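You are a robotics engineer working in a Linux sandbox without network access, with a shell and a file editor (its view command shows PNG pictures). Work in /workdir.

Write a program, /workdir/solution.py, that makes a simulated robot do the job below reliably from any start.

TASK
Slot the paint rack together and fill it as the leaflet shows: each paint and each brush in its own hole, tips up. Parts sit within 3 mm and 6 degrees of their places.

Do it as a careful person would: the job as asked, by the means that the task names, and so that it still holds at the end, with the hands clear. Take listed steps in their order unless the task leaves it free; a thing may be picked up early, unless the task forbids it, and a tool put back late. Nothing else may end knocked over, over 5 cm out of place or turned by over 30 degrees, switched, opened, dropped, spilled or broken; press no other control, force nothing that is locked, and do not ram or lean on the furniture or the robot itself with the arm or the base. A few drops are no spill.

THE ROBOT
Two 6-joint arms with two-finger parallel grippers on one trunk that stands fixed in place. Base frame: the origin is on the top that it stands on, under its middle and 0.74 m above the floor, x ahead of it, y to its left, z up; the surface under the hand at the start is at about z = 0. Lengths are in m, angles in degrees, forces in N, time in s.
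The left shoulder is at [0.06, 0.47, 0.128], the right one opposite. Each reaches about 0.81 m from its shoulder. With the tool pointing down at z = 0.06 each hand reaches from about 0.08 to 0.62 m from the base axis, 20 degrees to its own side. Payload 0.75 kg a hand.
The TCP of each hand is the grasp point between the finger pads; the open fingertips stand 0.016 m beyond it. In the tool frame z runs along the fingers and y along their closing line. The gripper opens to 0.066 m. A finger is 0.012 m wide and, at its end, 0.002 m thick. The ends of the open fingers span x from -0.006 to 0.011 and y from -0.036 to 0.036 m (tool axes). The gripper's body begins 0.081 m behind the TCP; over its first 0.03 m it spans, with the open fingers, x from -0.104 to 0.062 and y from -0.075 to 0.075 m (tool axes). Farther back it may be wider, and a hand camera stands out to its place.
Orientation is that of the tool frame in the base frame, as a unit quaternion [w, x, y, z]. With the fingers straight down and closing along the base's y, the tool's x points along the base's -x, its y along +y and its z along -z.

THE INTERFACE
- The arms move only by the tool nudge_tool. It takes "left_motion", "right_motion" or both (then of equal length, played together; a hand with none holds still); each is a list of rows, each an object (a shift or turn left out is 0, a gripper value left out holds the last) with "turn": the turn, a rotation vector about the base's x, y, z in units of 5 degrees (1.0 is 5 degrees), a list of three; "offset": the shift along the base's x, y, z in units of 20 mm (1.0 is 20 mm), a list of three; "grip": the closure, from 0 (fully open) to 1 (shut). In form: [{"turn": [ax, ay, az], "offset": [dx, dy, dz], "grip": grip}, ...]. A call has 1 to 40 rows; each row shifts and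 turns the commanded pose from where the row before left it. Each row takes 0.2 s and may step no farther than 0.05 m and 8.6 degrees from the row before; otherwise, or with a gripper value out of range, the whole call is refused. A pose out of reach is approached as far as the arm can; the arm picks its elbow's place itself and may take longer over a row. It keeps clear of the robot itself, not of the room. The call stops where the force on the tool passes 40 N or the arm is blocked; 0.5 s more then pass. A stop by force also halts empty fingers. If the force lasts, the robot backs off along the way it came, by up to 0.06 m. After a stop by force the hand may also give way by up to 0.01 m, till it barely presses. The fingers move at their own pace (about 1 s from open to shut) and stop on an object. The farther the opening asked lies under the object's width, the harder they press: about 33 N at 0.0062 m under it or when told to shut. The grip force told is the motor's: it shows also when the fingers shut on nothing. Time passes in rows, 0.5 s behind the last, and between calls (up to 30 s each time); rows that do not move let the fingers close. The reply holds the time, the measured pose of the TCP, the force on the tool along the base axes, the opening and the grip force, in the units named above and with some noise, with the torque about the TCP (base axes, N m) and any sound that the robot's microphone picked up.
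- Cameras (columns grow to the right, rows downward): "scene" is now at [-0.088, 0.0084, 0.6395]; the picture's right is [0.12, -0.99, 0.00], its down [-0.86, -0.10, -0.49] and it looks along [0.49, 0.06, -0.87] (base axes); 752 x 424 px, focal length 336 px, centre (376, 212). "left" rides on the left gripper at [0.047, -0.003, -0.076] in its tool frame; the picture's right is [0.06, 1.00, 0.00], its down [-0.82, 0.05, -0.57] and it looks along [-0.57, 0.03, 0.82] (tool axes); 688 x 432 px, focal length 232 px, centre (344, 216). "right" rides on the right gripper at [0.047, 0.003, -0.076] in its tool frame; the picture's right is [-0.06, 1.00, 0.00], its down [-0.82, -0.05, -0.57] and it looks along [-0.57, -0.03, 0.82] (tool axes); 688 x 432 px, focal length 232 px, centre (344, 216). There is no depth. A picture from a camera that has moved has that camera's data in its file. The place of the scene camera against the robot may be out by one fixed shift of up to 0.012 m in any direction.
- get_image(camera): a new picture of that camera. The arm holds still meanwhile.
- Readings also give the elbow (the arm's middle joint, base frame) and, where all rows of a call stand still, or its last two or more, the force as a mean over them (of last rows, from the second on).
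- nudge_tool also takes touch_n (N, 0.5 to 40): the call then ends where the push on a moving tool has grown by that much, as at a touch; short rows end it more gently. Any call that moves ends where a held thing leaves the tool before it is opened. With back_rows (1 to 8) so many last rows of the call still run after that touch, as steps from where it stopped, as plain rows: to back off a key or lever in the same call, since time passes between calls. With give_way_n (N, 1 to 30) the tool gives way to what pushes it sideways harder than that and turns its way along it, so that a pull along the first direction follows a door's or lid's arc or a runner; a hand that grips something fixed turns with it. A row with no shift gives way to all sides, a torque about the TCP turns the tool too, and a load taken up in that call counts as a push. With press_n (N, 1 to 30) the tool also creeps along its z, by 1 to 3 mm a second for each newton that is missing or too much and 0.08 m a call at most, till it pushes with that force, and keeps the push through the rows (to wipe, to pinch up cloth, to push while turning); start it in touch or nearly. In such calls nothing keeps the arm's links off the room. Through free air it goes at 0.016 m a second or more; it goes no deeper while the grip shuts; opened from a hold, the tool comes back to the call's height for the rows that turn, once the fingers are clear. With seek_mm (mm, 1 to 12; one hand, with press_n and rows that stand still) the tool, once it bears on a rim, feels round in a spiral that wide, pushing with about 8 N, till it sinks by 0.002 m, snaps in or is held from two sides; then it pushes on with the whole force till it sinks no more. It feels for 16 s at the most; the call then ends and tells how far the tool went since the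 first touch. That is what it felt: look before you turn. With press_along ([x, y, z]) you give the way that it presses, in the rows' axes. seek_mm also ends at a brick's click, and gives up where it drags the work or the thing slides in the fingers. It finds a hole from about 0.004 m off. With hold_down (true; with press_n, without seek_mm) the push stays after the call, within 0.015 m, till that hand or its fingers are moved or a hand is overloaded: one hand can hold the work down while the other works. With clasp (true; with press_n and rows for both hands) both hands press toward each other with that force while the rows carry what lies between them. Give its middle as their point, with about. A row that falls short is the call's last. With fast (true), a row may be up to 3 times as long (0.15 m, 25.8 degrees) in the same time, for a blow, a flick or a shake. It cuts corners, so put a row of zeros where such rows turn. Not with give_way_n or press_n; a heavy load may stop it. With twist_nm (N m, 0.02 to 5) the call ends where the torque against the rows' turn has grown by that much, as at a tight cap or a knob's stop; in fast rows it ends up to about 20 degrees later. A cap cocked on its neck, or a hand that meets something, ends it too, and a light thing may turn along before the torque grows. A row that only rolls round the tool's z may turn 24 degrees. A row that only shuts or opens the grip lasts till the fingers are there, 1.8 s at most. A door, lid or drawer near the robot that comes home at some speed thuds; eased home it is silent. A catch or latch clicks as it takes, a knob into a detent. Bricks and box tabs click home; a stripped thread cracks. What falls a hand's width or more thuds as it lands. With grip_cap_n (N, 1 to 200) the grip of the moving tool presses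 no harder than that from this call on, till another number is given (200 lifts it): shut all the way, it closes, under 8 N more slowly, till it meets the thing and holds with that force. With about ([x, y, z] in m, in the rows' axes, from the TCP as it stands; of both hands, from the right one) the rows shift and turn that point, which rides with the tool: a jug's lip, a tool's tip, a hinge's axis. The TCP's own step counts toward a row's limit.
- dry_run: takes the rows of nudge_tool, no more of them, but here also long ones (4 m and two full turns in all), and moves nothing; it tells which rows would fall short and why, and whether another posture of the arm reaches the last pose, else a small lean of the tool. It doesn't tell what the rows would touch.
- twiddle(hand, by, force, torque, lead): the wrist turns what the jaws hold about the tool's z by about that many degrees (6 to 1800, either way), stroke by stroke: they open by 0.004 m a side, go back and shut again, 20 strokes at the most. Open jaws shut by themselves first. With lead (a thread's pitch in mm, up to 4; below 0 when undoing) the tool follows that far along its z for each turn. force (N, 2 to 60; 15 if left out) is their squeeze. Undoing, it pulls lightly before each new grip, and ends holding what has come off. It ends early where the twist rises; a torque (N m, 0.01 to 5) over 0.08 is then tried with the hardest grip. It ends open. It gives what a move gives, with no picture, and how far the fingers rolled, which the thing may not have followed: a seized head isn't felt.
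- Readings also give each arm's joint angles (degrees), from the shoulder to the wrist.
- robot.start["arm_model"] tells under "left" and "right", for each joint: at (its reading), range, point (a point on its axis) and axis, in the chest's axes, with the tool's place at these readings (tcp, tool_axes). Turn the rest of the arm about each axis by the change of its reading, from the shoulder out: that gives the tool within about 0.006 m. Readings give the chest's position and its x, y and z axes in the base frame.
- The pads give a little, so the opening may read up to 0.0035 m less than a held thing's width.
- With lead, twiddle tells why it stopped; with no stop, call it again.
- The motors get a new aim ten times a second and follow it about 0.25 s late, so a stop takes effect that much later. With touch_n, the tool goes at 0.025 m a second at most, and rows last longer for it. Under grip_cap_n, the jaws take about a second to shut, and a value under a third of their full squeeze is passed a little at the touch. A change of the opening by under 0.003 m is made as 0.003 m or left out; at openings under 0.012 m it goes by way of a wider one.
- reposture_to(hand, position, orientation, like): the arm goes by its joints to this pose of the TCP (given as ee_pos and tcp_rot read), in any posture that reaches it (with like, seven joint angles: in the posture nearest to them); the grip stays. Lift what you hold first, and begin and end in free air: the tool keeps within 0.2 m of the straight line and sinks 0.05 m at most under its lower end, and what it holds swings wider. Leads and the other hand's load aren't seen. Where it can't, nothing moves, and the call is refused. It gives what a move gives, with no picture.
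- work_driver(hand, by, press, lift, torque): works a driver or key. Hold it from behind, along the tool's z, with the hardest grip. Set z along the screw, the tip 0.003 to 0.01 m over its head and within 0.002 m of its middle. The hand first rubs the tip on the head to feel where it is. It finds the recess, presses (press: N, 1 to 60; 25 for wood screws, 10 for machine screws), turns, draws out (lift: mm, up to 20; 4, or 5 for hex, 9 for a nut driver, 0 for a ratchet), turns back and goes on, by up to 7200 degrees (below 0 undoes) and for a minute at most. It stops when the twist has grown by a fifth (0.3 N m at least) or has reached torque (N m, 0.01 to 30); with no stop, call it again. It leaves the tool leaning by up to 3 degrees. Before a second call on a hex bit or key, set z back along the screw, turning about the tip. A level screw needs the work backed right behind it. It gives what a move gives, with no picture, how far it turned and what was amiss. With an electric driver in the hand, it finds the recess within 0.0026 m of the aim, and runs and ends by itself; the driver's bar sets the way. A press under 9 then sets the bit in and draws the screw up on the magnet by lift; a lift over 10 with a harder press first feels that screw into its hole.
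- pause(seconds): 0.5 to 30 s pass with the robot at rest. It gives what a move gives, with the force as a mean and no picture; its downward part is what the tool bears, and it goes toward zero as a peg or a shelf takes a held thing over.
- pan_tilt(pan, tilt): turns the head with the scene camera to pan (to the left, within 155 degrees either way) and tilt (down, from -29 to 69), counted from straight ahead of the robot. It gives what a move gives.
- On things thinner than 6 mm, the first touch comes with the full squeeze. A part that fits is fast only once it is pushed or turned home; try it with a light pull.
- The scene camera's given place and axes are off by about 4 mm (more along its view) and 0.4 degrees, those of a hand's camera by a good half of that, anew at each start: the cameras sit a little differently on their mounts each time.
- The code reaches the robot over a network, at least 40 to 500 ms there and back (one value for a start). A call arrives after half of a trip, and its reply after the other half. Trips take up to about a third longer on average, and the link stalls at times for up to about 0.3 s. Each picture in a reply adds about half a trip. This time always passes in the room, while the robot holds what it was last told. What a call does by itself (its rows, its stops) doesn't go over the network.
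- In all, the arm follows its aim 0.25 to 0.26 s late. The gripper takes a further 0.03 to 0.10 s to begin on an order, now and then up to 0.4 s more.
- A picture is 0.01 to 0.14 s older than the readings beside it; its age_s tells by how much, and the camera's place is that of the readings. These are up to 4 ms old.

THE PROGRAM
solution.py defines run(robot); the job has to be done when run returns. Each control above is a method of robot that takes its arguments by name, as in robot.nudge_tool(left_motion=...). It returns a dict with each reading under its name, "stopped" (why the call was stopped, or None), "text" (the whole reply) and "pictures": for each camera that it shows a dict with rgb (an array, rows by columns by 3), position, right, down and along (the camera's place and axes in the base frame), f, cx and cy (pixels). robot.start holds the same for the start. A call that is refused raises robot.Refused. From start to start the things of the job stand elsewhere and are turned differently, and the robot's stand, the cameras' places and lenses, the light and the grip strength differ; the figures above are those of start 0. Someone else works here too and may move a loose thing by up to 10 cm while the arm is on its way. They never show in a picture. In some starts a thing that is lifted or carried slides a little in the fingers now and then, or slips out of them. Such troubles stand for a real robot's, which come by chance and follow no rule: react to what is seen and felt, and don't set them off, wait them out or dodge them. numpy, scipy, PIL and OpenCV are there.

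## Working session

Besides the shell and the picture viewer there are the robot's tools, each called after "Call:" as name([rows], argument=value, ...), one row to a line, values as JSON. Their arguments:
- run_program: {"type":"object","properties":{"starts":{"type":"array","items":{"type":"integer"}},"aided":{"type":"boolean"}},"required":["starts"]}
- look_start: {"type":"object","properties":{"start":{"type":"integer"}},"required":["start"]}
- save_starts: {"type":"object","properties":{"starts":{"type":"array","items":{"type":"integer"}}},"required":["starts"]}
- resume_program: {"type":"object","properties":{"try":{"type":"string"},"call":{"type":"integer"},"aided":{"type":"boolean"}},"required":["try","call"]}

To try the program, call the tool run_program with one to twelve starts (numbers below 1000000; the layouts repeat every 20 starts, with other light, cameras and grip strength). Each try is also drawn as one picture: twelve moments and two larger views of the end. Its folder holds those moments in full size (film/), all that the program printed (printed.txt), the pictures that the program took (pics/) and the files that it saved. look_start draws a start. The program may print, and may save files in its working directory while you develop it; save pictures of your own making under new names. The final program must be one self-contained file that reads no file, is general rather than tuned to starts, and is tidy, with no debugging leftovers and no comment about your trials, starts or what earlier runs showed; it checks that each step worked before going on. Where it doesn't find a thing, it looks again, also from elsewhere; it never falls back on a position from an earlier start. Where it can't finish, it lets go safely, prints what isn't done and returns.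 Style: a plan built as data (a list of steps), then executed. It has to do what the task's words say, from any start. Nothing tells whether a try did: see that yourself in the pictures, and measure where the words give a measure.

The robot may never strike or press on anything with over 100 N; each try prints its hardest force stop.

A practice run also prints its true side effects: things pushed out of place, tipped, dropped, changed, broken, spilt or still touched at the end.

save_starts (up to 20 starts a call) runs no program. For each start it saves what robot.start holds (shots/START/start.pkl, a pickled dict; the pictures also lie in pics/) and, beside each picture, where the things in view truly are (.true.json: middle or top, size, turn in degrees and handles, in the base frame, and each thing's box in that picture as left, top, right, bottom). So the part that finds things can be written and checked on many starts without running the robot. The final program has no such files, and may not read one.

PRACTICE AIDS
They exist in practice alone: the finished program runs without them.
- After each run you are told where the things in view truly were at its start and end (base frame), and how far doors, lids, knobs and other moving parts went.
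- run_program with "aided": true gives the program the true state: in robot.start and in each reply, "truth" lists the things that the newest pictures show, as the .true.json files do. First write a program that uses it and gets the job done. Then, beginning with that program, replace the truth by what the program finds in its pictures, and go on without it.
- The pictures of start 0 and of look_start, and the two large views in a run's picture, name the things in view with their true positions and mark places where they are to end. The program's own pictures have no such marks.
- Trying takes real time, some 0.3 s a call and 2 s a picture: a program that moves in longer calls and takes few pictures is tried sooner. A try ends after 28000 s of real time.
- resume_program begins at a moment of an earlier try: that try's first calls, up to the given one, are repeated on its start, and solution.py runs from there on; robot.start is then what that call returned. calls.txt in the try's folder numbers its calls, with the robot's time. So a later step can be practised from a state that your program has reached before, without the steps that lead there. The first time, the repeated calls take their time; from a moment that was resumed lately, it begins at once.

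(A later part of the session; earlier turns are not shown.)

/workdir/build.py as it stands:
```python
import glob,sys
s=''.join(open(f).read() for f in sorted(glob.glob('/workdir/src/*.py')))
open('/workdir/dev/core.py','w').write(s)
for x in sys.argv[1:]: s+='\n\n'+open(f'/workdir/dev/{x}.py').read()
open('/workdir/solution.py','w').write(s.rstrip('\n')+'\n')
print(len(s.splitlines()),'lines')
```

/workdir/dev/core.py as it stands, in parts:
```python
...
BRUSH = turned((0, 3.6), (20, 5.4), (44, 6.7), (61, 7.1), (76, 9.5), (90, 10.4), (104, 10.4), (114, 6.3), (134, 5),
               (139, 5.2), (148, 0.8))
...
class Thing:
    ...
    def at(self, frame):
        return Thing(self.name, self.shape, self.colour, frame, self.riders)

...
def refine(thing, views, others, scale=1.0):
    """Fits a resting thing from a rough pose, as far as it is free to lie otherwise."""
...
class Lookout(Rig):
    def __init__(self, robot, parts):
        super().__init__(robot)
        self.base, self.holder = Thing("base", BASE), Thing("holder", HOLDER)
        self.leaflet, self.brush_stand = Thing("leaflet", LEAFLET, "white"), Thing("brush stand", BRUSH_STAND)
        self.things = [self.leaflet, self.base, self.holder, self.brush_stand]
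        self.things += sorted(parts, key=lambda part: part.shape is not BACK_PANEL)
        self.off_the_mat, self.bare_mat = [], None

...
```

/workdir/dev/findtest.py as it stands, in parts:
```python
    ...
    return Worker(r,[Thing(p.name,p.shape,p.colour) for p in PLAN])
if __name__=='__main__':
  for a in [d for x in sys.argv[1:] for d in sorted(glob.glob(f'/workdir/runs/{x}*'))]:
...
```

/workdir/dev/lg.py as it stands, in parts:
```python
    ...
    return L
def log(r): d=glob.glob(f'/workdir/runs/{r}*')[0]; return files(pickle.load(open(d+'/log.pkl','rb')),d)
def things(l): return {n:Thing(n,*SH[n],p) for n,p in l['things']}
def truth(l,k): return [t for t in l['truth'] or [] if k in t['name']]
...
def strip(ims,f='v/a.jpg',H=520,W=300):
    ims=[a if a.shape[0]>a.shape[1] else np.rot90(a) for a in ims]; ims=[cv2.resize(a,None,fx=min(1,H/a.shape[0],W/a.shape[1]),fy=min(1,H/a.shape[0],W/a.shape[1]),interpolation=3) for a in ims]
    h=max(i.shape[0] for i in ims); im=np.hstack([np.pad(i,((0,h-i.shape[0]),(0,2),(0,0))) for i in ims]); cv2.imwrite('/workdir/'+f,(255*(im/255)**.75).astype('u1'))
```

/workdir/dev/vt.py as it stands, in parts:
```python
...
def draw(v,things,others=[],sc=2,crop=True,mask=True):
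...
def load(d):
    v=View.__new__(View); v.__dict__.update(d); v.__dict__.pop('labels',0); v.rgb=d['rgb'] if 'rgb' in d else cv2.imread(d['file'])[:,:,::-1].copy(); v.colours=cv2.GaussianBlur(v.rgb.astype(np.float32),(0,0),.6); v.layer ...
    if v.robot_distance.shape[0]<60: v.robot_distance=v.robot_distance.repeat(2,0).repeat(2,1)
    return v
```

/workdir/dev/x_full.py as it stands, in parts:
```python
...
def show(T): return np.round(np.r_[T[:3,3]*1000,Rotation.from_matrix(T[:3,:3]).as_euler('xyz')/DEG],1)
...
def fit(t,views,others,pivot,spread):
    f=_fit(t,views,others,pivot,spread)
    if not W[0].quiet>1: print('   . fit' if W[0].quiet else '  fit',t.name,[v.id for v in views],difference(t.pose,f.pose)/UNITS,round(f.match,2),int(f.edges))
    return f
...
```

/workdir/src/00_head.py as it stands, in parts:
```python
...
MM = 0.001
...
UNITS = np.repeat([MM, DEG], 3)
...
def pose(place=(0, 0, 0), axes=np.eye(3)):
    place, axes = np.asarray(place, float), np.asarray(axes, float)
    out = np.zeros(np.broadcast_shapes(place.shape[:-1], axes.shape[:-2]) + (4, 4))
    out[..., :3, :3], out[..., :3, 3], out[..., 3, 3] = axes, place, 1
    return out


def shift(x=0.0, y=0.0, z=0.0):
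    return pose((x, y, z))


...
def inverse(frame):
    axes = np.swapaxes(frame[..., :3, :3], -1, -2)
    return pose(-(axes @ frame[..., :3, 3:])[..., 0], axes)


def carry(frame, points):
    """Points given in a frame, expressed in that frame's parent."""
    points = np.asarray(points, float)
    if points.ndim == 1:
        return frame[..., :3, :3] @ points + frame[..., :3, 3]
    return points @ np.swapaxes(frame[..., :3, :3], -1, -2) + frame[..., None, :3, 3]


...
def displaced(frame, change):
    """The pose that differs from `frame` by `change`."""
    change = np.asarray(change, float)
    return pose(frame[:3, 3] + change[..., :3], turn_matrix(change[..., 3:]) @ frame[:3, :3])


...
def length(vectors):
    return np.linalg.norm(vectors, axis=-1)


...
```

View /workdir/v/a.jpg

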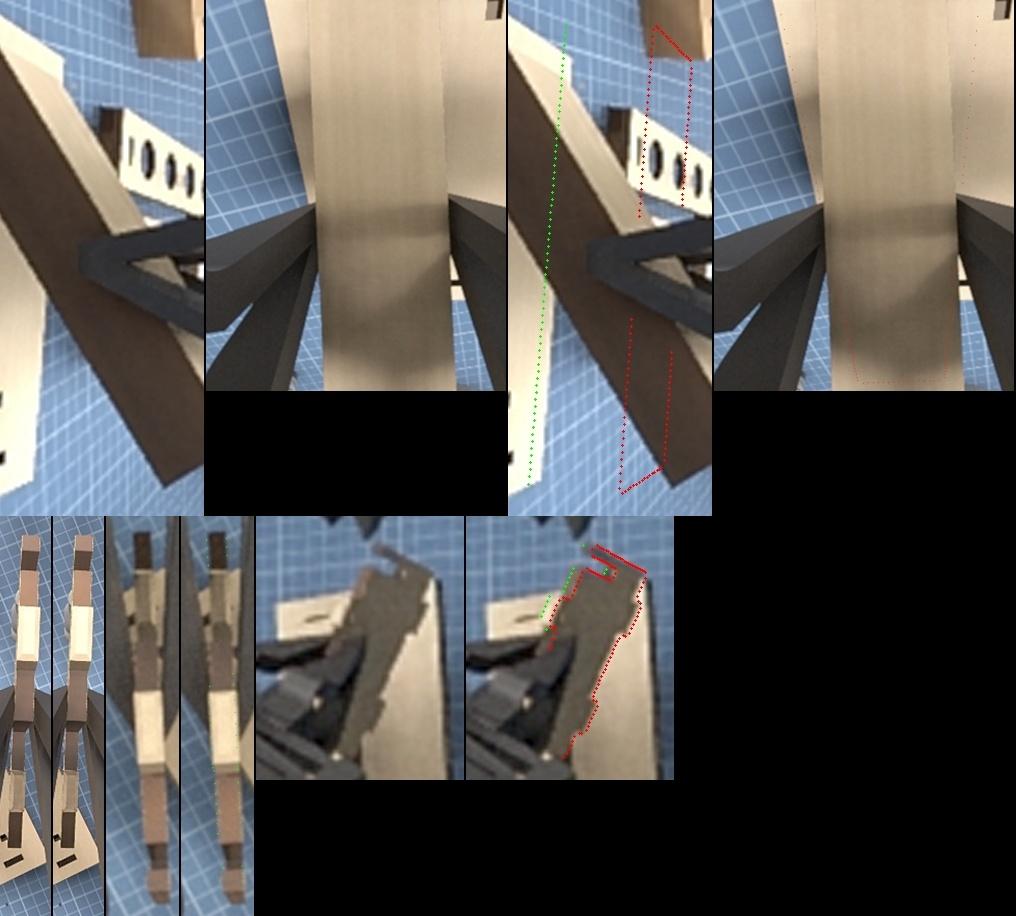

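```bash
cd /workdir && python3 - <<'E'
from dev.lg import *
L=log('019_start28')
for i in range(20,len(L)):
    t=truth(L[i],'riser'); print(i,L[i]['call'],L[i]['cam'],[(x['centre'],x.get('yaw'),x.get('tilt')) for x in t], show(things(L[i])['riser'].pose))
T=pickle.load(open(glob.glob('runs/019_start28/trace.pkl')[0],'rb'))
for n,k,kw,r in T[58:78]:
    if k!='get_image': print(n,k,[(a,len(b)) for a,b in kw.items() if 'motion' in a],r['time'],r['right_ee_pos'],r['right_width'],r['right_gripper_force'],r['right_wrist_force'],[l for l in r['text'].split('\n') if not l.startswith(('left','right','chest','head','time'))])
E
ls runs/019_start28 runs/019_start28/film
```

```text
20 59 scene [([0.073, -0.304, 0.015], 40.0, 0)] [  74.5 -307.4   -0.1   -0.1    0.1   40. ]
21 62 right [([0.073, -0.304, 0.015], 40.0, 0)] [  74.5 -307.4   -0.1   -0.1    0.1   40. ]
22 74 left [([0.279, -0.004, 0.077], 169.0, 35)] [282.7  -7.9  62.7  -0.1   0.3 168.8]
23 75 right [([0.279, -0.004, 0.077], 169.0, 35)] [282.7  -7.9  62.7  -0.1   0.3 168.8]
24 83 left [([0.361, -0.386, 0.294], -8.0, 38)] [ 359.4 -387.4  279.6    4.2   -3.    -5. ]
25 84 right [([0.361, -0.386, 0.294], -8.0, 38)] [ 359.4 -387.4  279.6    4.2   -3.    -5. ]
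26 85 scene [([0.361, -0.386, 0.294], -8.0, 38)] [ 359.4 -387.4  279.6    4.2   -3.    -5. ]
27 89 left [([0.285, -0.005, 0.08], -11.0, 35)] [283.   -7.2  65.7   0.2  -0.3 -11.2]
28 90 right [([0.285, -0.005, 0.08], -11.0, 35)] [283.   -7.2  65.7   0.2  -0.3 -11.2]
29 97 left [([0.361, -0.387, 0.295], -8.0, 38)] [ 359.5 -388.3  280.4    4.2   -3.    -5.4]
30 98 right [([0.361, -0.387, 0.295], -8.0, 38)] [ 359.5 -388.3  280.4    4.2   -3.    -5.4]
31 99 scene [([0.361, -0.387, 0.295], -8.0, 38)] [ 359.5 -388.3  280.4    4.2   -3.    -5.4]
32 103 left [([0.286, -0.004, 0.079], -11.0, 35)] [283.6  -5.9  65.1   0.3  -0.1 -11.1]
33 104 right [([0.286, -0.004, 0.079], -11.0, 35)] [283.6  -5.9  65.1   0.3  -0.1 -11.1]
60 nudge_tool [('right_motion', 21)] 119.3 [0.081, -0.2966, 0.087] 0.054 0.1 [1.8, 7.5, 0.7] []
61 pause [] 120.4 [0.0809, -0.2967, 0.0869] 0.054 0.2 [1.7, 6.9, 1.6] []
63 nudge_tool [('right_motion', 11)] 123.5 [0.0788, -0.2958, 0.0473] 0.054 0.1 [1.5, -0.2, 3.9] []
64 nudge_tool [('right_motion', 4)] 124.9 [0.0781, -0.2959, 0.0321] 0.054 0.0 [-1.7, 0.3, 4.0] []
65 nudge_tool [('right_motion', 1)] 125.7 [0.0785, -0.2986, 0.0306] 0.054 0.1 [-0.1, 3.9, 2.0] []
66 nudge_tool [('right_motion', 1)] 126.5 [0.0788, -0.2961, 0.0315] 0.054 0.1 [-0.3, -6.0, -0.4] []
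67 nudge_tool [('right_motion', 1)] 127.4 [0.0784, -0.2959, 0.0315] 0.054 0.1 [1.8, 5.4, 0.0] []
68 nudge_tool [('right_motion', 1)] 128.3 [0.0787, -0.2965, 0.0308] 0.054 0.1 [-0.2, 1.6, -0.5] []
69 nudge_tool [('right_motion', 1)] 129.8 [0.0787, -0.297, 0.0308] 0.0395 32.9 [0.7, 4.6, 2.8] []
70 nudge_tool [('right_motion', 14)] 133.2 [0.0799, -0.2959, 0.0853] 0.0399 32.8 [0.4, 2.8, -10.4] []
71 nudge_tool [('right_motion', 31)] 140.1 [0.2757, -0.0003, 0.0918] 0.0395 32.8 [-5.6, -14.9, -2.0] []
72 nudge_tool [('left_motion', 36)] 148.0 [0.2762, 0.0004, 0.0917] 0.0395 32.8 [-3.1, -9.2, -2.4] []
73 pause [] 149.1 [0.2763, 0.0005, 0.0917] 0.0395 33.0 [-3.6, -8.4, -0.9] []
76 pause [] 151.4 [0.2764, 0.0006, 0.0916] 0.0395 32.6 [-4.5, -8.2, -1.8] []
77 nudge_tool [('left_motion', 36)] 159.3 [0.2767, 0.0007, 0.0913] 0.0395 32.7 [-1.3, -4.9, -1.6] []
78 reposture_to [] 160.1 [0.2765, 0.0006, 0.0911] 0.0395 32.8 [-2.1, -4.9, -0.2] []
runs/019_start28:
calls.txt
film
film.png
log.pkl
pics
printed.txt
solution.py
survey55.pkl
trace.pkl

runs/019_start28/film:
00_0s.png
01_25s.png
02_36s.png
03_56s.png
04_75s.png
05_88s.png
06_113s.png
07_120s.png
08_148s.png
09_172s.png
10_197s.png
11_224s.png
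```

```bash
cd /workdir && python3 - <<'E'
import pickle
T=pickle.load(open('runs/019_start28/trace.pkl','rb'))
rows=T[70][2]['right_motion']
open('solution.py','w').write(f'''
ROWS={rows!r}
def run(robot):
    def tr(tag):
        r=robot.get_image(camera='right')
        print(tag,[(t['centre'],t['yaw'],t['tilt']) for t in r['truth'] if 'riser' in t['name']])
    tr('start')
    for i in range(0,len(ROWS),4):
        r=robot.nudge_tool(right_motion=ROWS[i:i+4]); tr((i,r['right_ee_pos'],r['right_width']))
''')
E
head -c 600 runs/019_start28/calls.txt; sed -n 68,73p runs/019_start28/calls.txt | cut -c1-150
```

```text
1 1.4 s pan_tilt
2 2.2 s reposture_to
3 3.0 s reposture_to
4 4.1 s pause
5 4.2 s get_image
6 4.5 s get_image
7 7.0 s nudge_tool
8 7.8 s reposture_to
9 11.0 s nudge_tool
10 12.2 s pause
11 12.3 s get_image
12 15.8 s nudge_tool
13 16.9 s pause
14 17.1 s get_image
15 24.6 s nudge_tool
16 25.8 s pause
17 25.9 s get_image
18 29.0 s nudge_tool
19 30.1 s pause
20 30.3 s get_image
21 36.0 s nudge_tool
22 37.1 s pause
23 37.2 s get_image
24 40.8 s nudge_tool
25 41.9 s pause
26 42.0 s get_image
27 45.8 s nudge_tool
28 46.6 s reposture_to
29 50.2 s nudge_tool
30 51.4 s pause
31 51.5 s get_image
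32 55.0 s68 128.3 s nudge_tool
69 129.8 s nudge_tool
70 133.2 s nudge_tool
71 140.1 s nudge_tool
72 148.0 s nudge_tool
73 149.1 s pause
```

Call:
resume_program(try="019_start28", call=70, aided=true)

```text
start 28: the program ran to its end; ended at 146 s after 17 calls; force stops 0; side effects: pr riser is still touched; picture: runs/020_start28/film.png
truly, at the start (base frame, m): slotted rack base middle [0.276, -0.022, 0.011], turned -11.0 degrees; riser block middle [0.073, -0.304, 0.015], turned 40.0 degrees; stepped side panel middle [0.321, 0.27, 0.046], turned -180.0 degrees; stepped side panel middle [0.279, 0.27, 0.046], turned -180.0 degrees; notched back panel middle [0.363, 0.27, 0.055], turned -90.0 degrees; upper hole plate middle [0.303, -0.249, 0.017], turned -101.0 degrees; lower hole plate middle [0.207, -0.226, 0.017], turned 81.0 degrees; black paint dropper middle [0.084, 0.218, 0.04], turned -110.0 degrees; grey paint dropper middle [0.101, 0.141, 0.04], turned 10.0 degrees; white paint dropper middle [0.452, 0.275, 0.04], turned -96.0 degrees; yellow paint dropper middle [0.155, 0.303, 0.04], turned 120.0 degrees; brown paint dropper middle [0.19, 0.379, 0.012], turned -117.0 degrees; green paint dropper middle [0.156, 0.23, 0.04], turned -175.0 degrees; short orange brush middle [0.424, -0.287, 0.074], turned -72.0 degrees; short teal brush middle [0.408, -0.238, 0.074], turned -72.0 degrees; slotted parts holder middle [0.321, 0.27, 0.013], turned -90.0 degrees
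truly, at the end (base frame, m): slotted rack base middle [0.276, -0.022, 0.011], turned -11.0 degrees; riser block middle [0.278, -0.006, 0.077], turned 169.0 degrees; stepped side panel middle [0.321, 0.27, 0.046], turned -180.0 degrees; stepped side panel middle [0.279, 0.27, 0.046], turned -180.0 degrees; notched back panel middle [0.363, 0.27, 0.055], turned -90.0 degrees; upper hole plate middle [0.303, -0.249, 0.017], turned -101.0 degrees; lower hole plate middle [0.207, -0.226, 0.017], turned 81.0 degrees; black paint dropper middle [0.084, 0.218, 0.04], turned -110.0 degrees; grey paint dropper middle [0.101, 0.141, 0.04], turned 10.0 degrees; white paint dropper middle [0.452, 0.275, 0.04], turned -96.0 degrees; yellow paint dropper middle [0.155, 0.303, 0.04], turned 120.0 degrees; brown paint dropper middle [0.19, 0.379, 0.012], turned -117.0 degrees; green paint dropper middle [0.156, 0.23, 0.04], turned -175.0 degrees; leaflet middle [0.528, 0.028, 0.133], turned -89.0 degrees; ribbed parts rest middle [0.265, -0.241, 0.007], turned -101.0 degrees; slotted parts holder middle [0.321, 0.27, 0.013], turned -90.0 degrees
start [([0.075, -0.302, 0.068], 39.0, 35)]
(0, [0.0843, -0.2817, 0.0919], 0.0395) [([0.08, -0.287, 0.075], 44.0, 35)]
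(4, [0.096, -0.2405, 0.1092], 0.0395) [([0.093, -0.247, 0.093], 60.0, 35)]
(8, [0.1219, -0.1805, 0.1243], 0.0395) [([0.12, -0.187, 0.108], 81.0, 35)]
(12, [0.1594, -0.1148, 0.1314], 0.0395) [([0.159, -0.121, 0.116], 107.0, 35)]
(16, [0.2033, -0.0598, 0.1244], 0.0395) [([0.204, -0.065, 0.109], 133.0, 35)]
(20, [0.2439, -0.0225, 0.1089], 0.0395) [([0.246, -0.027, 0.094], 153.0, 35)]
(24, [0.2686, -0.0042, 0.0945], 0.0395) [([0.271, -0.009, 0.08], 166.0, 35)]
(28, [0.2756, -0.0012, 0.0919], 0.0395) [([0.278, -0.006, 0.077], 169.0, 35)]
```

```bash
cd /workdir && python3 - <<'E'
import pickle
T=pickle.load(open('runs/019_start28/trace.pkl','rb'))
rows=T[69][2]['right_motion']
open('solution.py','w').write(f'''
ROWS={rows!r}
def run(robot):
    def tr(tag):
        r=robot.get_image(camera='right')
        print(tag,[(t['centre'],t['yaw'],t['tilt']) for t in r['truth'] if 'riser' in t['name']])
    tr('start')
    robot.get_image(camera='scene')
    for i in range(0,len(ROWS),2):
        r=robot.nudge_tool(right_motion=ROWS[i:i+2]); tr((i,r['right_ee_pos'],r['right_width']))
    robot.get_image(camera='scene')
''')
E

```

```text
(no output)
```

Call:
resume_program(try="019_start28", call=69, aided=true)

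```text
start 28: the program ran to its end; ended at 139 s after 17 calls; force stops 0; side effects: pr riser is still touched; picture: runs/021_start28/film.png
truly, at the start (base frame, m): slotted rack base middle [0.276, -0.022, 0.011], turned -11.0 degrees; riser block middle [0.073, -0.304, 0.015], turned 40.0 degrees; stepped side panel middle [0.321, 0.27, 0.046], turned -180.0 degrees; stepped side panel middle [0.279, 0.27, 0.046], turned -180.0 degrees; notched back panel middle [0.363, 0.27, 0.055], turned -90.0 degrees; upper hole plate middle [0.303, -0.249, 0.017], turned -101.0 degrees; lower hole plate middle [0.207, -0.226, 0.017], turned 81.0 degrees; black paint dropper middle [0.084, 0.218, 0.04], turned -110.0 degrees; grey paint dropper middle [0.101, 0.141, 0.04], turned 10.0 degrees; white paint dropper middle [0.452, 0.275, 0.04], turned -96.0 degrees; yellow paint dropper middle [0.155, 0.303, 0.04], turned 120.0 degrees; brown paint dropper middle [0.19, 0.379, 0.012], turned -117.0 degrees; green paint dropper middle [0.156, 0.23, 0.04], turned -175.0 degrees; short orange brush middle [0.424, -0.287, 0.074], turned -72.0 degrees; short teal brush middle [0.408, -0.238, 0.074], turned -72.0 degrees; slotted parts holder middle [0.321, 0.27, 0.013], turned -90.0 degrees
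truly, at the end (base frame, m): slotted rack base middle [0.276, -0.022, 0.011], turned -11.0 degrees; riser block middle [0.076, -0.302, 0.069], turned 39.0 degrees; stepped side panel middle [0.321, 0.27, 0.046], turned -180.0 degrees; stepped side panel middle [0.279, 0.27, 0.046], turned -180.0 degrees; notched back panel middle [0.363, 0.27, 0.055], turned -90.0 degrees; upper hole plate middle [0.303, -0.249, 0.017], turned -101.0 degrees; lower hole plate middle [0.207, -0.226, 0.017], turned 81.0 degrees; black paint dropper middle [0.084, 0.218, 0.04], turned -110.0 degrees; grey paint dropper middle [0.101, 0.141, 0.04], turned 10.0 degrees; white paint dropper middle [0.452, 0.275, 0.04], turned -96.0 degrees; yellow paint dropper middle [0.155, 0.303, 0.04], turned 120.0 degrees; brown paint dropper middle [0.19, 0.379, 0.012], turned -117.0 degrees; green paint dropper middle [0.156, 0.23, 0.04], turned -175.0 degrees; short orange brush middle [0.424, -0.287, 0.074], turned -72.0 degrees; short teal brush middle [0.408, -0.238, 0.074], turned -72.0 degrees; ribbed parts rest middle [0.265, -0.241, 0.007], turned -101.0 degrees
start [([0.074, -0.305, 0.015], 40.0, 0)]
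(0, [0.0794, -0.2959, 0.0387], 0.0399) [([0.074, -0.304, 0.023], 40.0, 2)]
(2, [0.0794, -0.2951, 0.0469], 0.0399) [([0.075, -0.303, 0.031], 41.0, 9)]
(4, [0.0802, -0.2962, 0.0538], 0.0399) [([0.075, -0.303, 0.037], 40.0, 14)]
(6, [0.0796, -0.2967, 0.0611], 0.0399) [([0.075, -0.303, 0.045], 40.0, 20)]
(8, [0.0797, -0.2963, 0.0694], 0.0399) [([0.075, -0.303, 0.053], 40.0, 26)]
(10, [0.0797, -0.2964, 0.0778], 0.0399) [([0.075, -0.303, 0.061], 39.0, 32)]
(12, [0.0799, -0.2964, 0.086], 0.0399) [([0.076, -0.302, 0.069], 39.0, 36)]
```

```bash
cd /workdir && ls runs/021_start28/pics/ && python3 - <<'E'
import cv2,numpy as np,glob
F=sorted(glob.glob('runs/021_start28/pics/*.png'))
S=[f for f in F if 'scene' in f][-2:]; R=[f for f in F if 'right' in f]
a=np.hstack([cv2.resize(cv2.imread(f)[220:424,450:710],None,fx=2,fy=2,interpolation=2) for f in S])
b=np.hstack([cv2.resize(cv2.imread(f),(520,326),interpolation=3) for f in (R[-8],R[-1])])
cv2.imwrite('v/a.jpg',np.vstack([a,b]))
E
```

```text
088_right.json
088_right.png
089_scene.json
089_scene.png
091_right.json
091_right.png
093_right.json
093_right.png
095_right.json
095_right.png
097_right.json
097_right.png
099_right.json
099_right.png
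102_right.json
102_right.png
104_right.json
104_right.png
105_scene.json
105_scene.png
```

View /workdir/v/a.jpg

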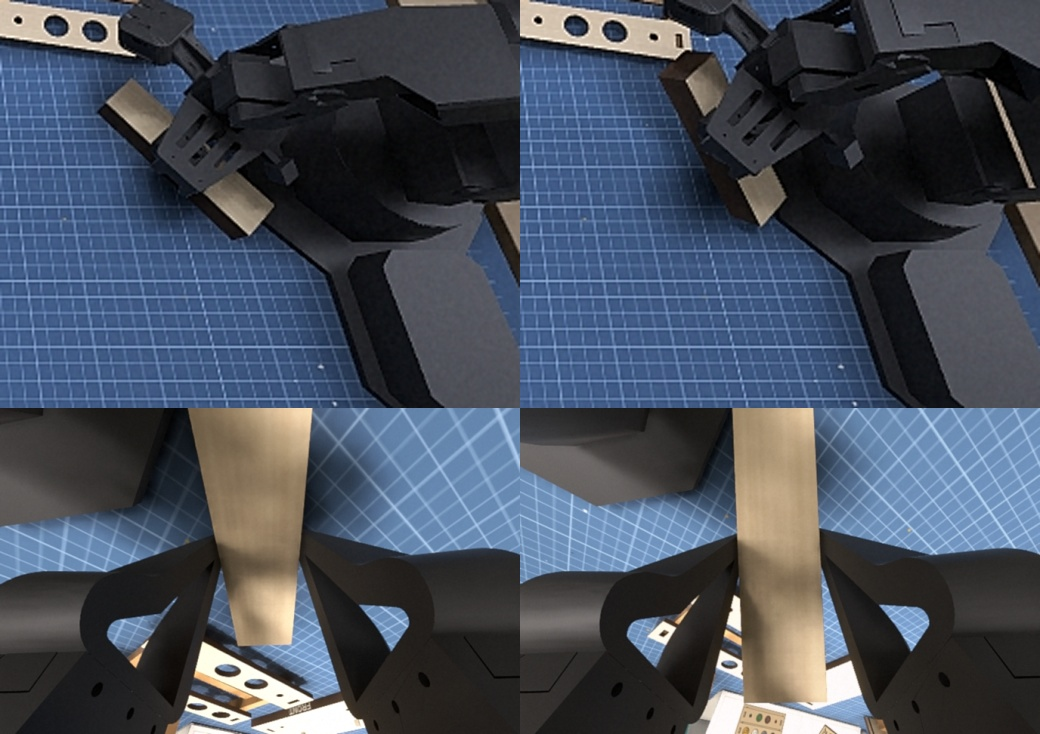

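```bash
cd /workdir
python3 - <<'E'
from dev.lg import *
N=log('019_start21')
ims=[]
for i in (66,67,72,73):
    l=N[i]; D=things(l); v=load(l); names=['base','riser','right side panel','left side panel','back panel']
    ims.append(draw(v,[D[n] for n in names],[t for n,t in D.items() if n not in names],sc=2,mask=False))
    print(l['cam'],ims[-1].shape)
ims=[cv2.resize(a,None,fx=min(1,640/a.shape[1],430/a.shape[0]),fy=min(1,640/a.shape[1],430/a.shape[0]),interpolation=3) for a in ims]
ims=[np.pad(a,((0,432-a.shape[0]),(0,642-a.shape[1]),(0,0))) for a in ims]
cv2.imwrite('v/a.jpg',np.vstack([np.hstack(ims[:2]),np.hstack(ims[2:])]))
E
```

```text
left (310, 480, 3)
right (553, 670, 3)
left (192, 652, 3)
right (235, 970, 3)
```

View /workdir/v/a.jpg

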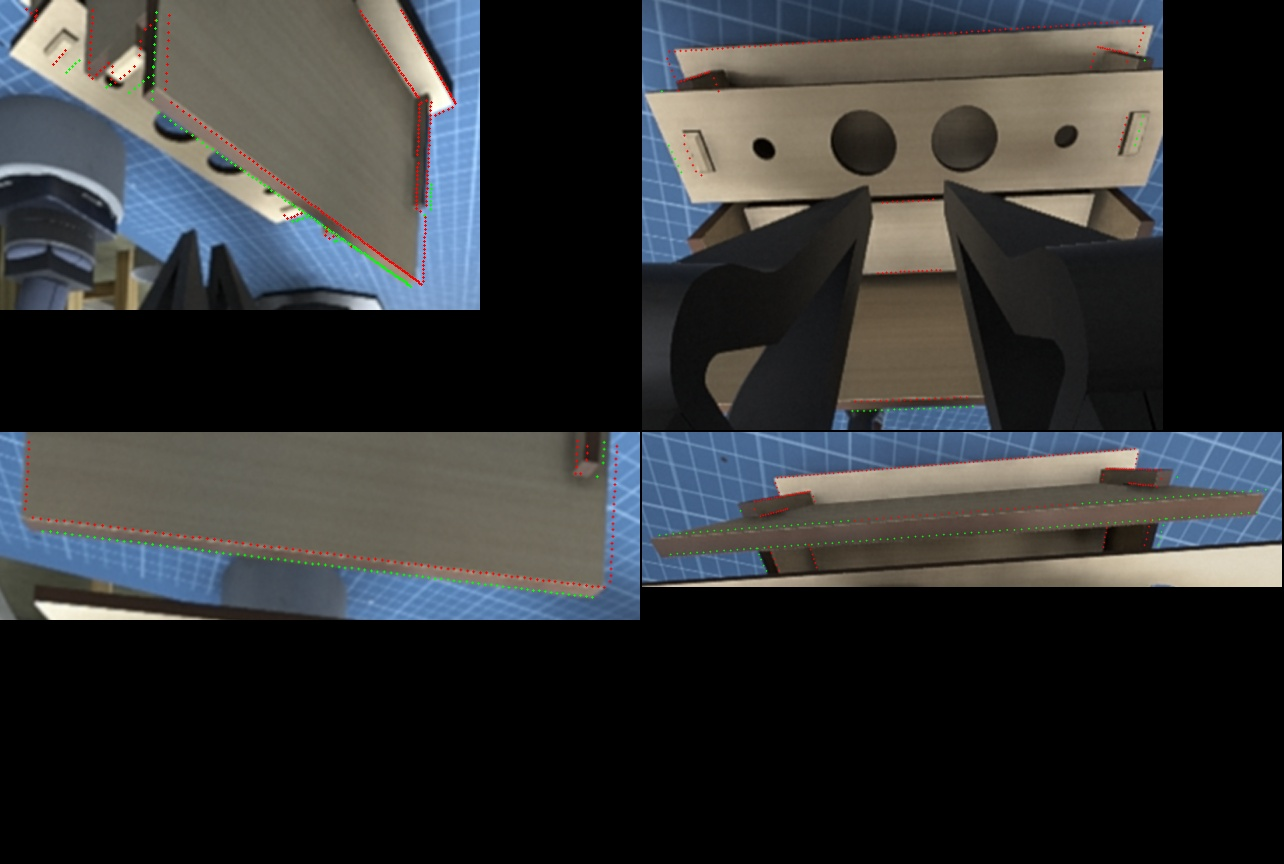

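```bash
cd /workdir && grep -v -e '^$' -e '^   \.' -e 'stops so far' runs/019_start23/printed.txt | cut -c1-200 | sed -n 2,12p; python3 - <<'E'
from dev.lg import *
L=log('019_start23')
for i in range(19,25):
    t=truth(L[i],'riser'); print(i,L[i]['call'],L[i]['cam'],[(x['centre'],x.get('yaw'),x.get('tilt')) for x in t], show(things(L[i])['riser'].pose))
T=pickle.load(open(glob.glob('runs/019_start23/trace.pkl')[0],'rb'))
for n,k,kw,r in T[58:66]:
    if k!='get_image': print(n,k,[(a,len(b)) for a,b in kw.items() if 'motion' in a],r['time'],r['right_ee_pos'],r['right_width'],r['right_wrist_force'],[l for l in r['text'].split('\n') if not l.startswith(('left','right','chest','head','time'))])
# any other moves of loose things in all runs?
for r in ['019_start%d'%i for i in (20,21,23,24,28,30)]+[d[5:] for d in glob.glob('runs/018*')]:
    L=pickle.load(open(glob.glob(f'runs/{r}*/log.pkl')[0],'rb')); last={}
    for i,l in enumerate(L):
        for t in l['truth'] or []:
            if 'side' in t['name']: continue
            c=np.array(t['centre']); p=last.get(t['name']); last[t['name']]=(c,i)
            if p is not None and abs(c[2]-p[0][2])<0.004 and length(c-p[0])>0.012 and c[2]<0.076 and min(length(x[:3,3]-c) for x in l['tools'])>0.04 and min(length(x[:3,3]-p[0]) for x in L[p[1]]['tools'])>0.04: print(r,t['name'],p[0]*1000,c*1000,L[p[1]]['call'],l['call'])
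E
```

```text
STEP riser 55 97 99
 route 59 r[0,0,16]w40l0
  fit riser [21] [-0.  -0.1 -0.   0.  -0.  -0.1] 0.96 135
  closed 62 2 [ -1.6   1.1 -15.7  -0.5  -0.6  -1.1] 0.0537
riser: the right arm stopped: stopped in row 5 (right hand): the force on the tool passed its limit at 60 N (the readings are from after the stop); the commanded pose is now the measured one
STEP riser 67 135 116
GONE ['riser'] [22, 23, 24]
FOUND 116 1 riser [ 160.4 -203.2   -0.2    0.    -0.1 -159.3]0.99
 route 116 r[0,0,16]w40l0
  fit riser [38] [ 0.1 -0.1  0.1  0.   0.   0. ] 0.96 137
  closed 120 4 [-0.6  0.4  0.6 -0.1  0.1 -0.4] 0.0397
19 58 right [([0.142, -0.259, 0.015], 22.0, 0)] [ 140.7 -257.7   -0.1    0.2   -0.1 -158.2]
20 59 scene [([0.142, -0.259, 0.015], 22.0, 0)] [ 140.7 -257.7   -0.1    0.2   -0.1 -158.2]
21 62 right [([0.142, -0.259, 0.015], 22.0, 0)] [ 140.7 -257.7   -0.1    0.2   -0.1 -158.2]
22 71 left [([0.162, -0.205, 0.015], 21.0, 0)] [ 140.7 -257.8   -0.1    0.2   -0.1 -158.3]
23 72 right [([0.162, -0.205, 0.015], 21.0, 0)] [ 140.7 -257.8   -0.1    0.2   -0.1 -158.3]
24 73 scene [([0.162, -0.205, 0.015], 21.0, 0)] [ 140.7 -257.8   -0.1    0.2   -0.1 -158.3]
60 nudge_tool [('right_motion', 18)] 123.2 [0.1498, -0.2544, 0.0854] 0.054 [2.8, 8.3, 1.0] []
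61 pause [] 124.3 [0.1497, -0.2545, 0.0852] 0.054 [3.0, 8.3, 1.0] []
63 nudge_tool [('right_motion', 11)] 127.5 [0.1482, -0.254, 0.0455] 0.0537 [0.6, -0.2, 10.8] []
64 nudge_tool [('right_motion', 5)] 128.9 [0.1489, -0.2532, 0.045] 0.0537 [-0.3, -5.0, 1.1] ['stops so far: 1, the hardest at 60 N', 'stopped in row 5 (right hand): the force on the tool passed its limit at 60 N (the readings are from after the stop); the commanded pose is now the measured one']
65 pause [] 130.6 [0.1489, -0.2532, 0.0452] 0.0508 [-0.7, -1.4, 1.9] ['stops so far: 1, the hardest at 60 N']
66 nudge_tool [('right_motion', 14)] 134.1 [0.1493, -0.2506, 0.1034] 0.051 [0.5, 0.1, -7.9] ['stops so far: 1, the hardest at 60 N']
019_start23 riser block [ 142. -259.   15.] [ 162. -205.   15.] 62 71
019_start24 upper hole plate [405. -89.   3.] [ 453. -130.    3.] 315 326
018_start27 short orange brush [ 295. -387.    5.] [ 455. -512.    5.] 1884 1887
```

```bash
cd /workdir && cat > dev/bench.py <<'E'
import sys; sys.path.insert(0,'/workdir')
from dev.lg import *
import re,collections
from multiprocessing import Pool
def world(l):
    D=things(l); names=[n for n,_ in l['things']]
    if 'base' in D:
        i=names.index('base'); j=names.index('holder') if 'holder' in names else names.index('brush stand')
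        b=D['base']; b.riders=tuple(D[n].at(inverse(b.pose)@D.pop(n).pose) for n in names[i+1:j])
    return D
def solids(D,t): return [p for x in D.values() if x is not t for p in x.pieces]
def cases(r):
    d=glob.glob(f'/workdir/runs/{r}*')[0]; out=[]
    for line in open(d+'/printed.txt'):
        m=re.match(r'(   \. fit|  fitw|  fit) (.*?) \[([\d, ]+)\] \[(.*?)\] ([\d.]+) (\d+)',line)
        if m: out.append((m[1].strip(),m[2],eval('['+m[3]+']'),np.array(m[4].split(),float),float(m[5]),int(m[6])))
    return out
def one(r):
    cv2.setNumThreads(1); L=log(r); R=[]; rng=np.random.default_rng(0); cache={}
    for k,(kind,name,ids,d,m,e) in enumerate(cases(r)):
        if SH[name][0].profile is not None and 'round' not in sys.argv: continue
        if kind=='. fit' and (len(ids)>3 or k%2): continue
        if ids[0] not in cache: cache={i:load(L[i]) for i in ids}
        V=[cache.get(i) or load(L[i]) for i in ids]; D=world(L[min(ids)]); t=D.get(name)
        if t is None or e<25: continue
        S=solids(D,t)
        if kind=='fitw':
            if m<0.3: continue
            t=t.at(displaced(t.pose,d*UNITS)); F=lambda x: fit(x,V,S,pose(t.middle),(1.5,1.5,1.5,1.5,1.5,1.5)); sp=np.array([1,1,1,1,1,1.])
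        else: F=lambda x: refine(x,V,S); sp=np.array([1,1,0,0,0,.3] if 'panel' in name or 'brush' in name else [2.5,2.5,0,0,0,1.2])
        f=F(t); errs=[length(F(t.at(displaced(t.pose,rng.normal(size=6)*sp*UNITS))).pose[:3,3]-f.pose[:3,3])/MM for _ in range(2)]
        a=rng.uniform(0,7); far=rng.uniform(20,45); g=F(t.at(shift(far*MM*np.cos(a),far*MM*np.sin(a))@t.pose))
        key='side' if 'side' in name else 'plate' if 'plate' in name else 'paint' if 'paint' in name else 'brush' if SH[name][0] is BRUSH else name
        if key=='base': key+=str(min(len(t.riders)//4,2))
        c=[x['centre'] for i in ids for x in L[i]['truth'] or [] if ('side' if 'side' in name else 'stand' if 'stand' in name else name.split()[0]) in x['name']]
        te=min([carry(f.pose,np.mean(t.shape.bounds,0))-x for x in c],key=length,default=np.full(3,np.nan))[:2]/MM
        R.append([(key,kind if kind!='fit' else 'near'),f.match,g.match if g.edges>25 else np.nan,max(errs),te,(r,ids)])
    for key in {x[0][0][:4] for x in R}:
        off=np.nanmedian([x[4] for x in R if x[0][0][:4]=='base'],0) 
    for x in R: x.append(length(x[4]-off))
    return R
if __name__=='__main__':
    runs=[d[14:] for a in sys.argv[1:] for d in sorted(glob.glob(f'/workdir/runs/{a}*'))]
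    with Pool(2) as p: R=sum(p.map(one,runs,1),[])
    pickle.dump(R,open('/workdir/v/bench.pkl','wb')); G=collections.defaultdict(list)
    for x in R: G[x[0]].append(x)
    for k,X in sorted(G.items()):
        m,g,e,te=(np.array([x[i] for x in X]) for i in (1,2,3,6))
        print(f"{k[0]:12}{k[1]:6}{len(X):4} true {m.min():.2f} {np.percentile(m,10):.2f} {np.median(m):.2f} false {np.nanmedian(g):.2f} {np.nanpercentile(g,90):.2f} scatter {np.percentile(e,90):.1f} {e.max():.1f} err {np.nanmedian(te):.1f} {np.nanmax(te):.1f} worst",X[m.argmin()][5][0][-2:],X[m.argmin()][5][1])
E
nproc; python3 build.py x_full; export OMP_NUM_THREADS=1; time python3 -W ignore dev/bench.py 019
```

```text
2
1813 lines
back panel  . fit   15 true 0.59 0.60 0.66 false 0.13 0.32 scatter 0.5 1.7 err 0.5 2.6 worst 24 [18, 20, 19]
back panel  fitw    15 true 0.63 0.69 0.72 false 0.24 0.37 scatter 2.0 2.8 err 0.9 1.5 worst 20 [56, 57]
back panel  near     5 true 0.32 0.39 0.59 false 0.33 0.47 scatter 2.1 2.2 err 0.5 1.4 worst 23 [78]
base0       . fit   11 true 0.73 0.81 0.86 false 0.42 0.46 scatter 0.1 0.1 err 0.5 0.8 worst 21 [40, 38, 39]
base0       near    60 true 0.68 0.77 0.85 false 0.24 0.52 scatter 0.0 0.2 err 0.4 1.2 worst 20 [46, 47]
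base1       . fit    9 true 0.52 0.66 0.72 false 0.18 0.42 scatter 0.1 0.3 err 0.3 0.5 worst 21 [70, 68, 69]
base1       near    43 true 0.37 0.50 0.66 false 0.16 0.45 scatter 0.9 3.4 err 0.3 2.2 worst 21 [85, 84]
base2       . fit    9 true 0.70 0.72 0.77 false 0.45 0.51 scatter 0.1 0.2 err 0.3 0.5 worst 20 [152, 150, 151]
base2       near    54 true 0.53 0.60 0.70 false 0.16 0.43 scatter 0.2 0.4 err 0.5 1.2 worst 24 [149, 148]
brush stand . fit   30 true 0.94 0.94 0.96 false 0.13 0.45 scatter 0.1 0.1 err 0.7 0.8 worst 24 [91, 90, 89]
holder      . fit   33 true 0.91 0.92 0.94 false 0.32 0.55 scatter 0.0 0.0 err 0.7 1.0 worst 23 [179, 181, 180]
leaflet     . fit   33 true 0.87 0.92 0.98 false 0.33 0.88 scatter 0.2 0.3 err nan nan worst 21 [20, 18, 19]
plate       . fit   34 true 0.81 0.86 0.93 false 0.29 0.52 scatter 0.3 0.8 err 0.4 0.9 worst 21 [76, 74, 75]
plate       fitw    21 true 0.87 0.88 0.92 false 0.16 0.27 scatter 0.0 0.0 err 0.6 1.0 worst 20 [64, 65]
plate       near    11 true 0.97 0.98 0.98 false 0.11 0.16 scatter 0.0 0.0 err 0.5 0.8 worst 20 [71]
riser       . fit    1 true 0.00 0.00 0.00 false 0.00 0.00 scatter 3.6 3.6 err 57.3 57.3 worst 23 [24, 23, 22]
riser       fitw    15 true 0.75 0.76 0.79 false 0.17 0.58 scatter 0.1 0.1 err 0.7 1.2 worst 20 [24, 25]
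riser       near     7 true 0.96 0.96 0.96 false 0.01 0.72 scatter 0.0 0.0 err 0.3 0.9 worst 24 [21]
side        . fit   18 true 0.37 0.40 0.51 false 0.14 0.27 scatter 1.5 3.3 err 0.6 1.9 worst 28 [26, 24, 25]
side        fitw    30 true 0.37 0.61 0.78 false 0.12 0.23 scatter 1.1 1.9 err 0.6 2.8 worst 30 [48, 49, 50]
side        near    10 true 0.31 0.31 0.44 false 0.14 0.43 scatter 1.6 1.7 err 0.6 0.8 worst 30 [47]
real	0m40.691s
user	1m17.781s
sys	0m0.517s
```

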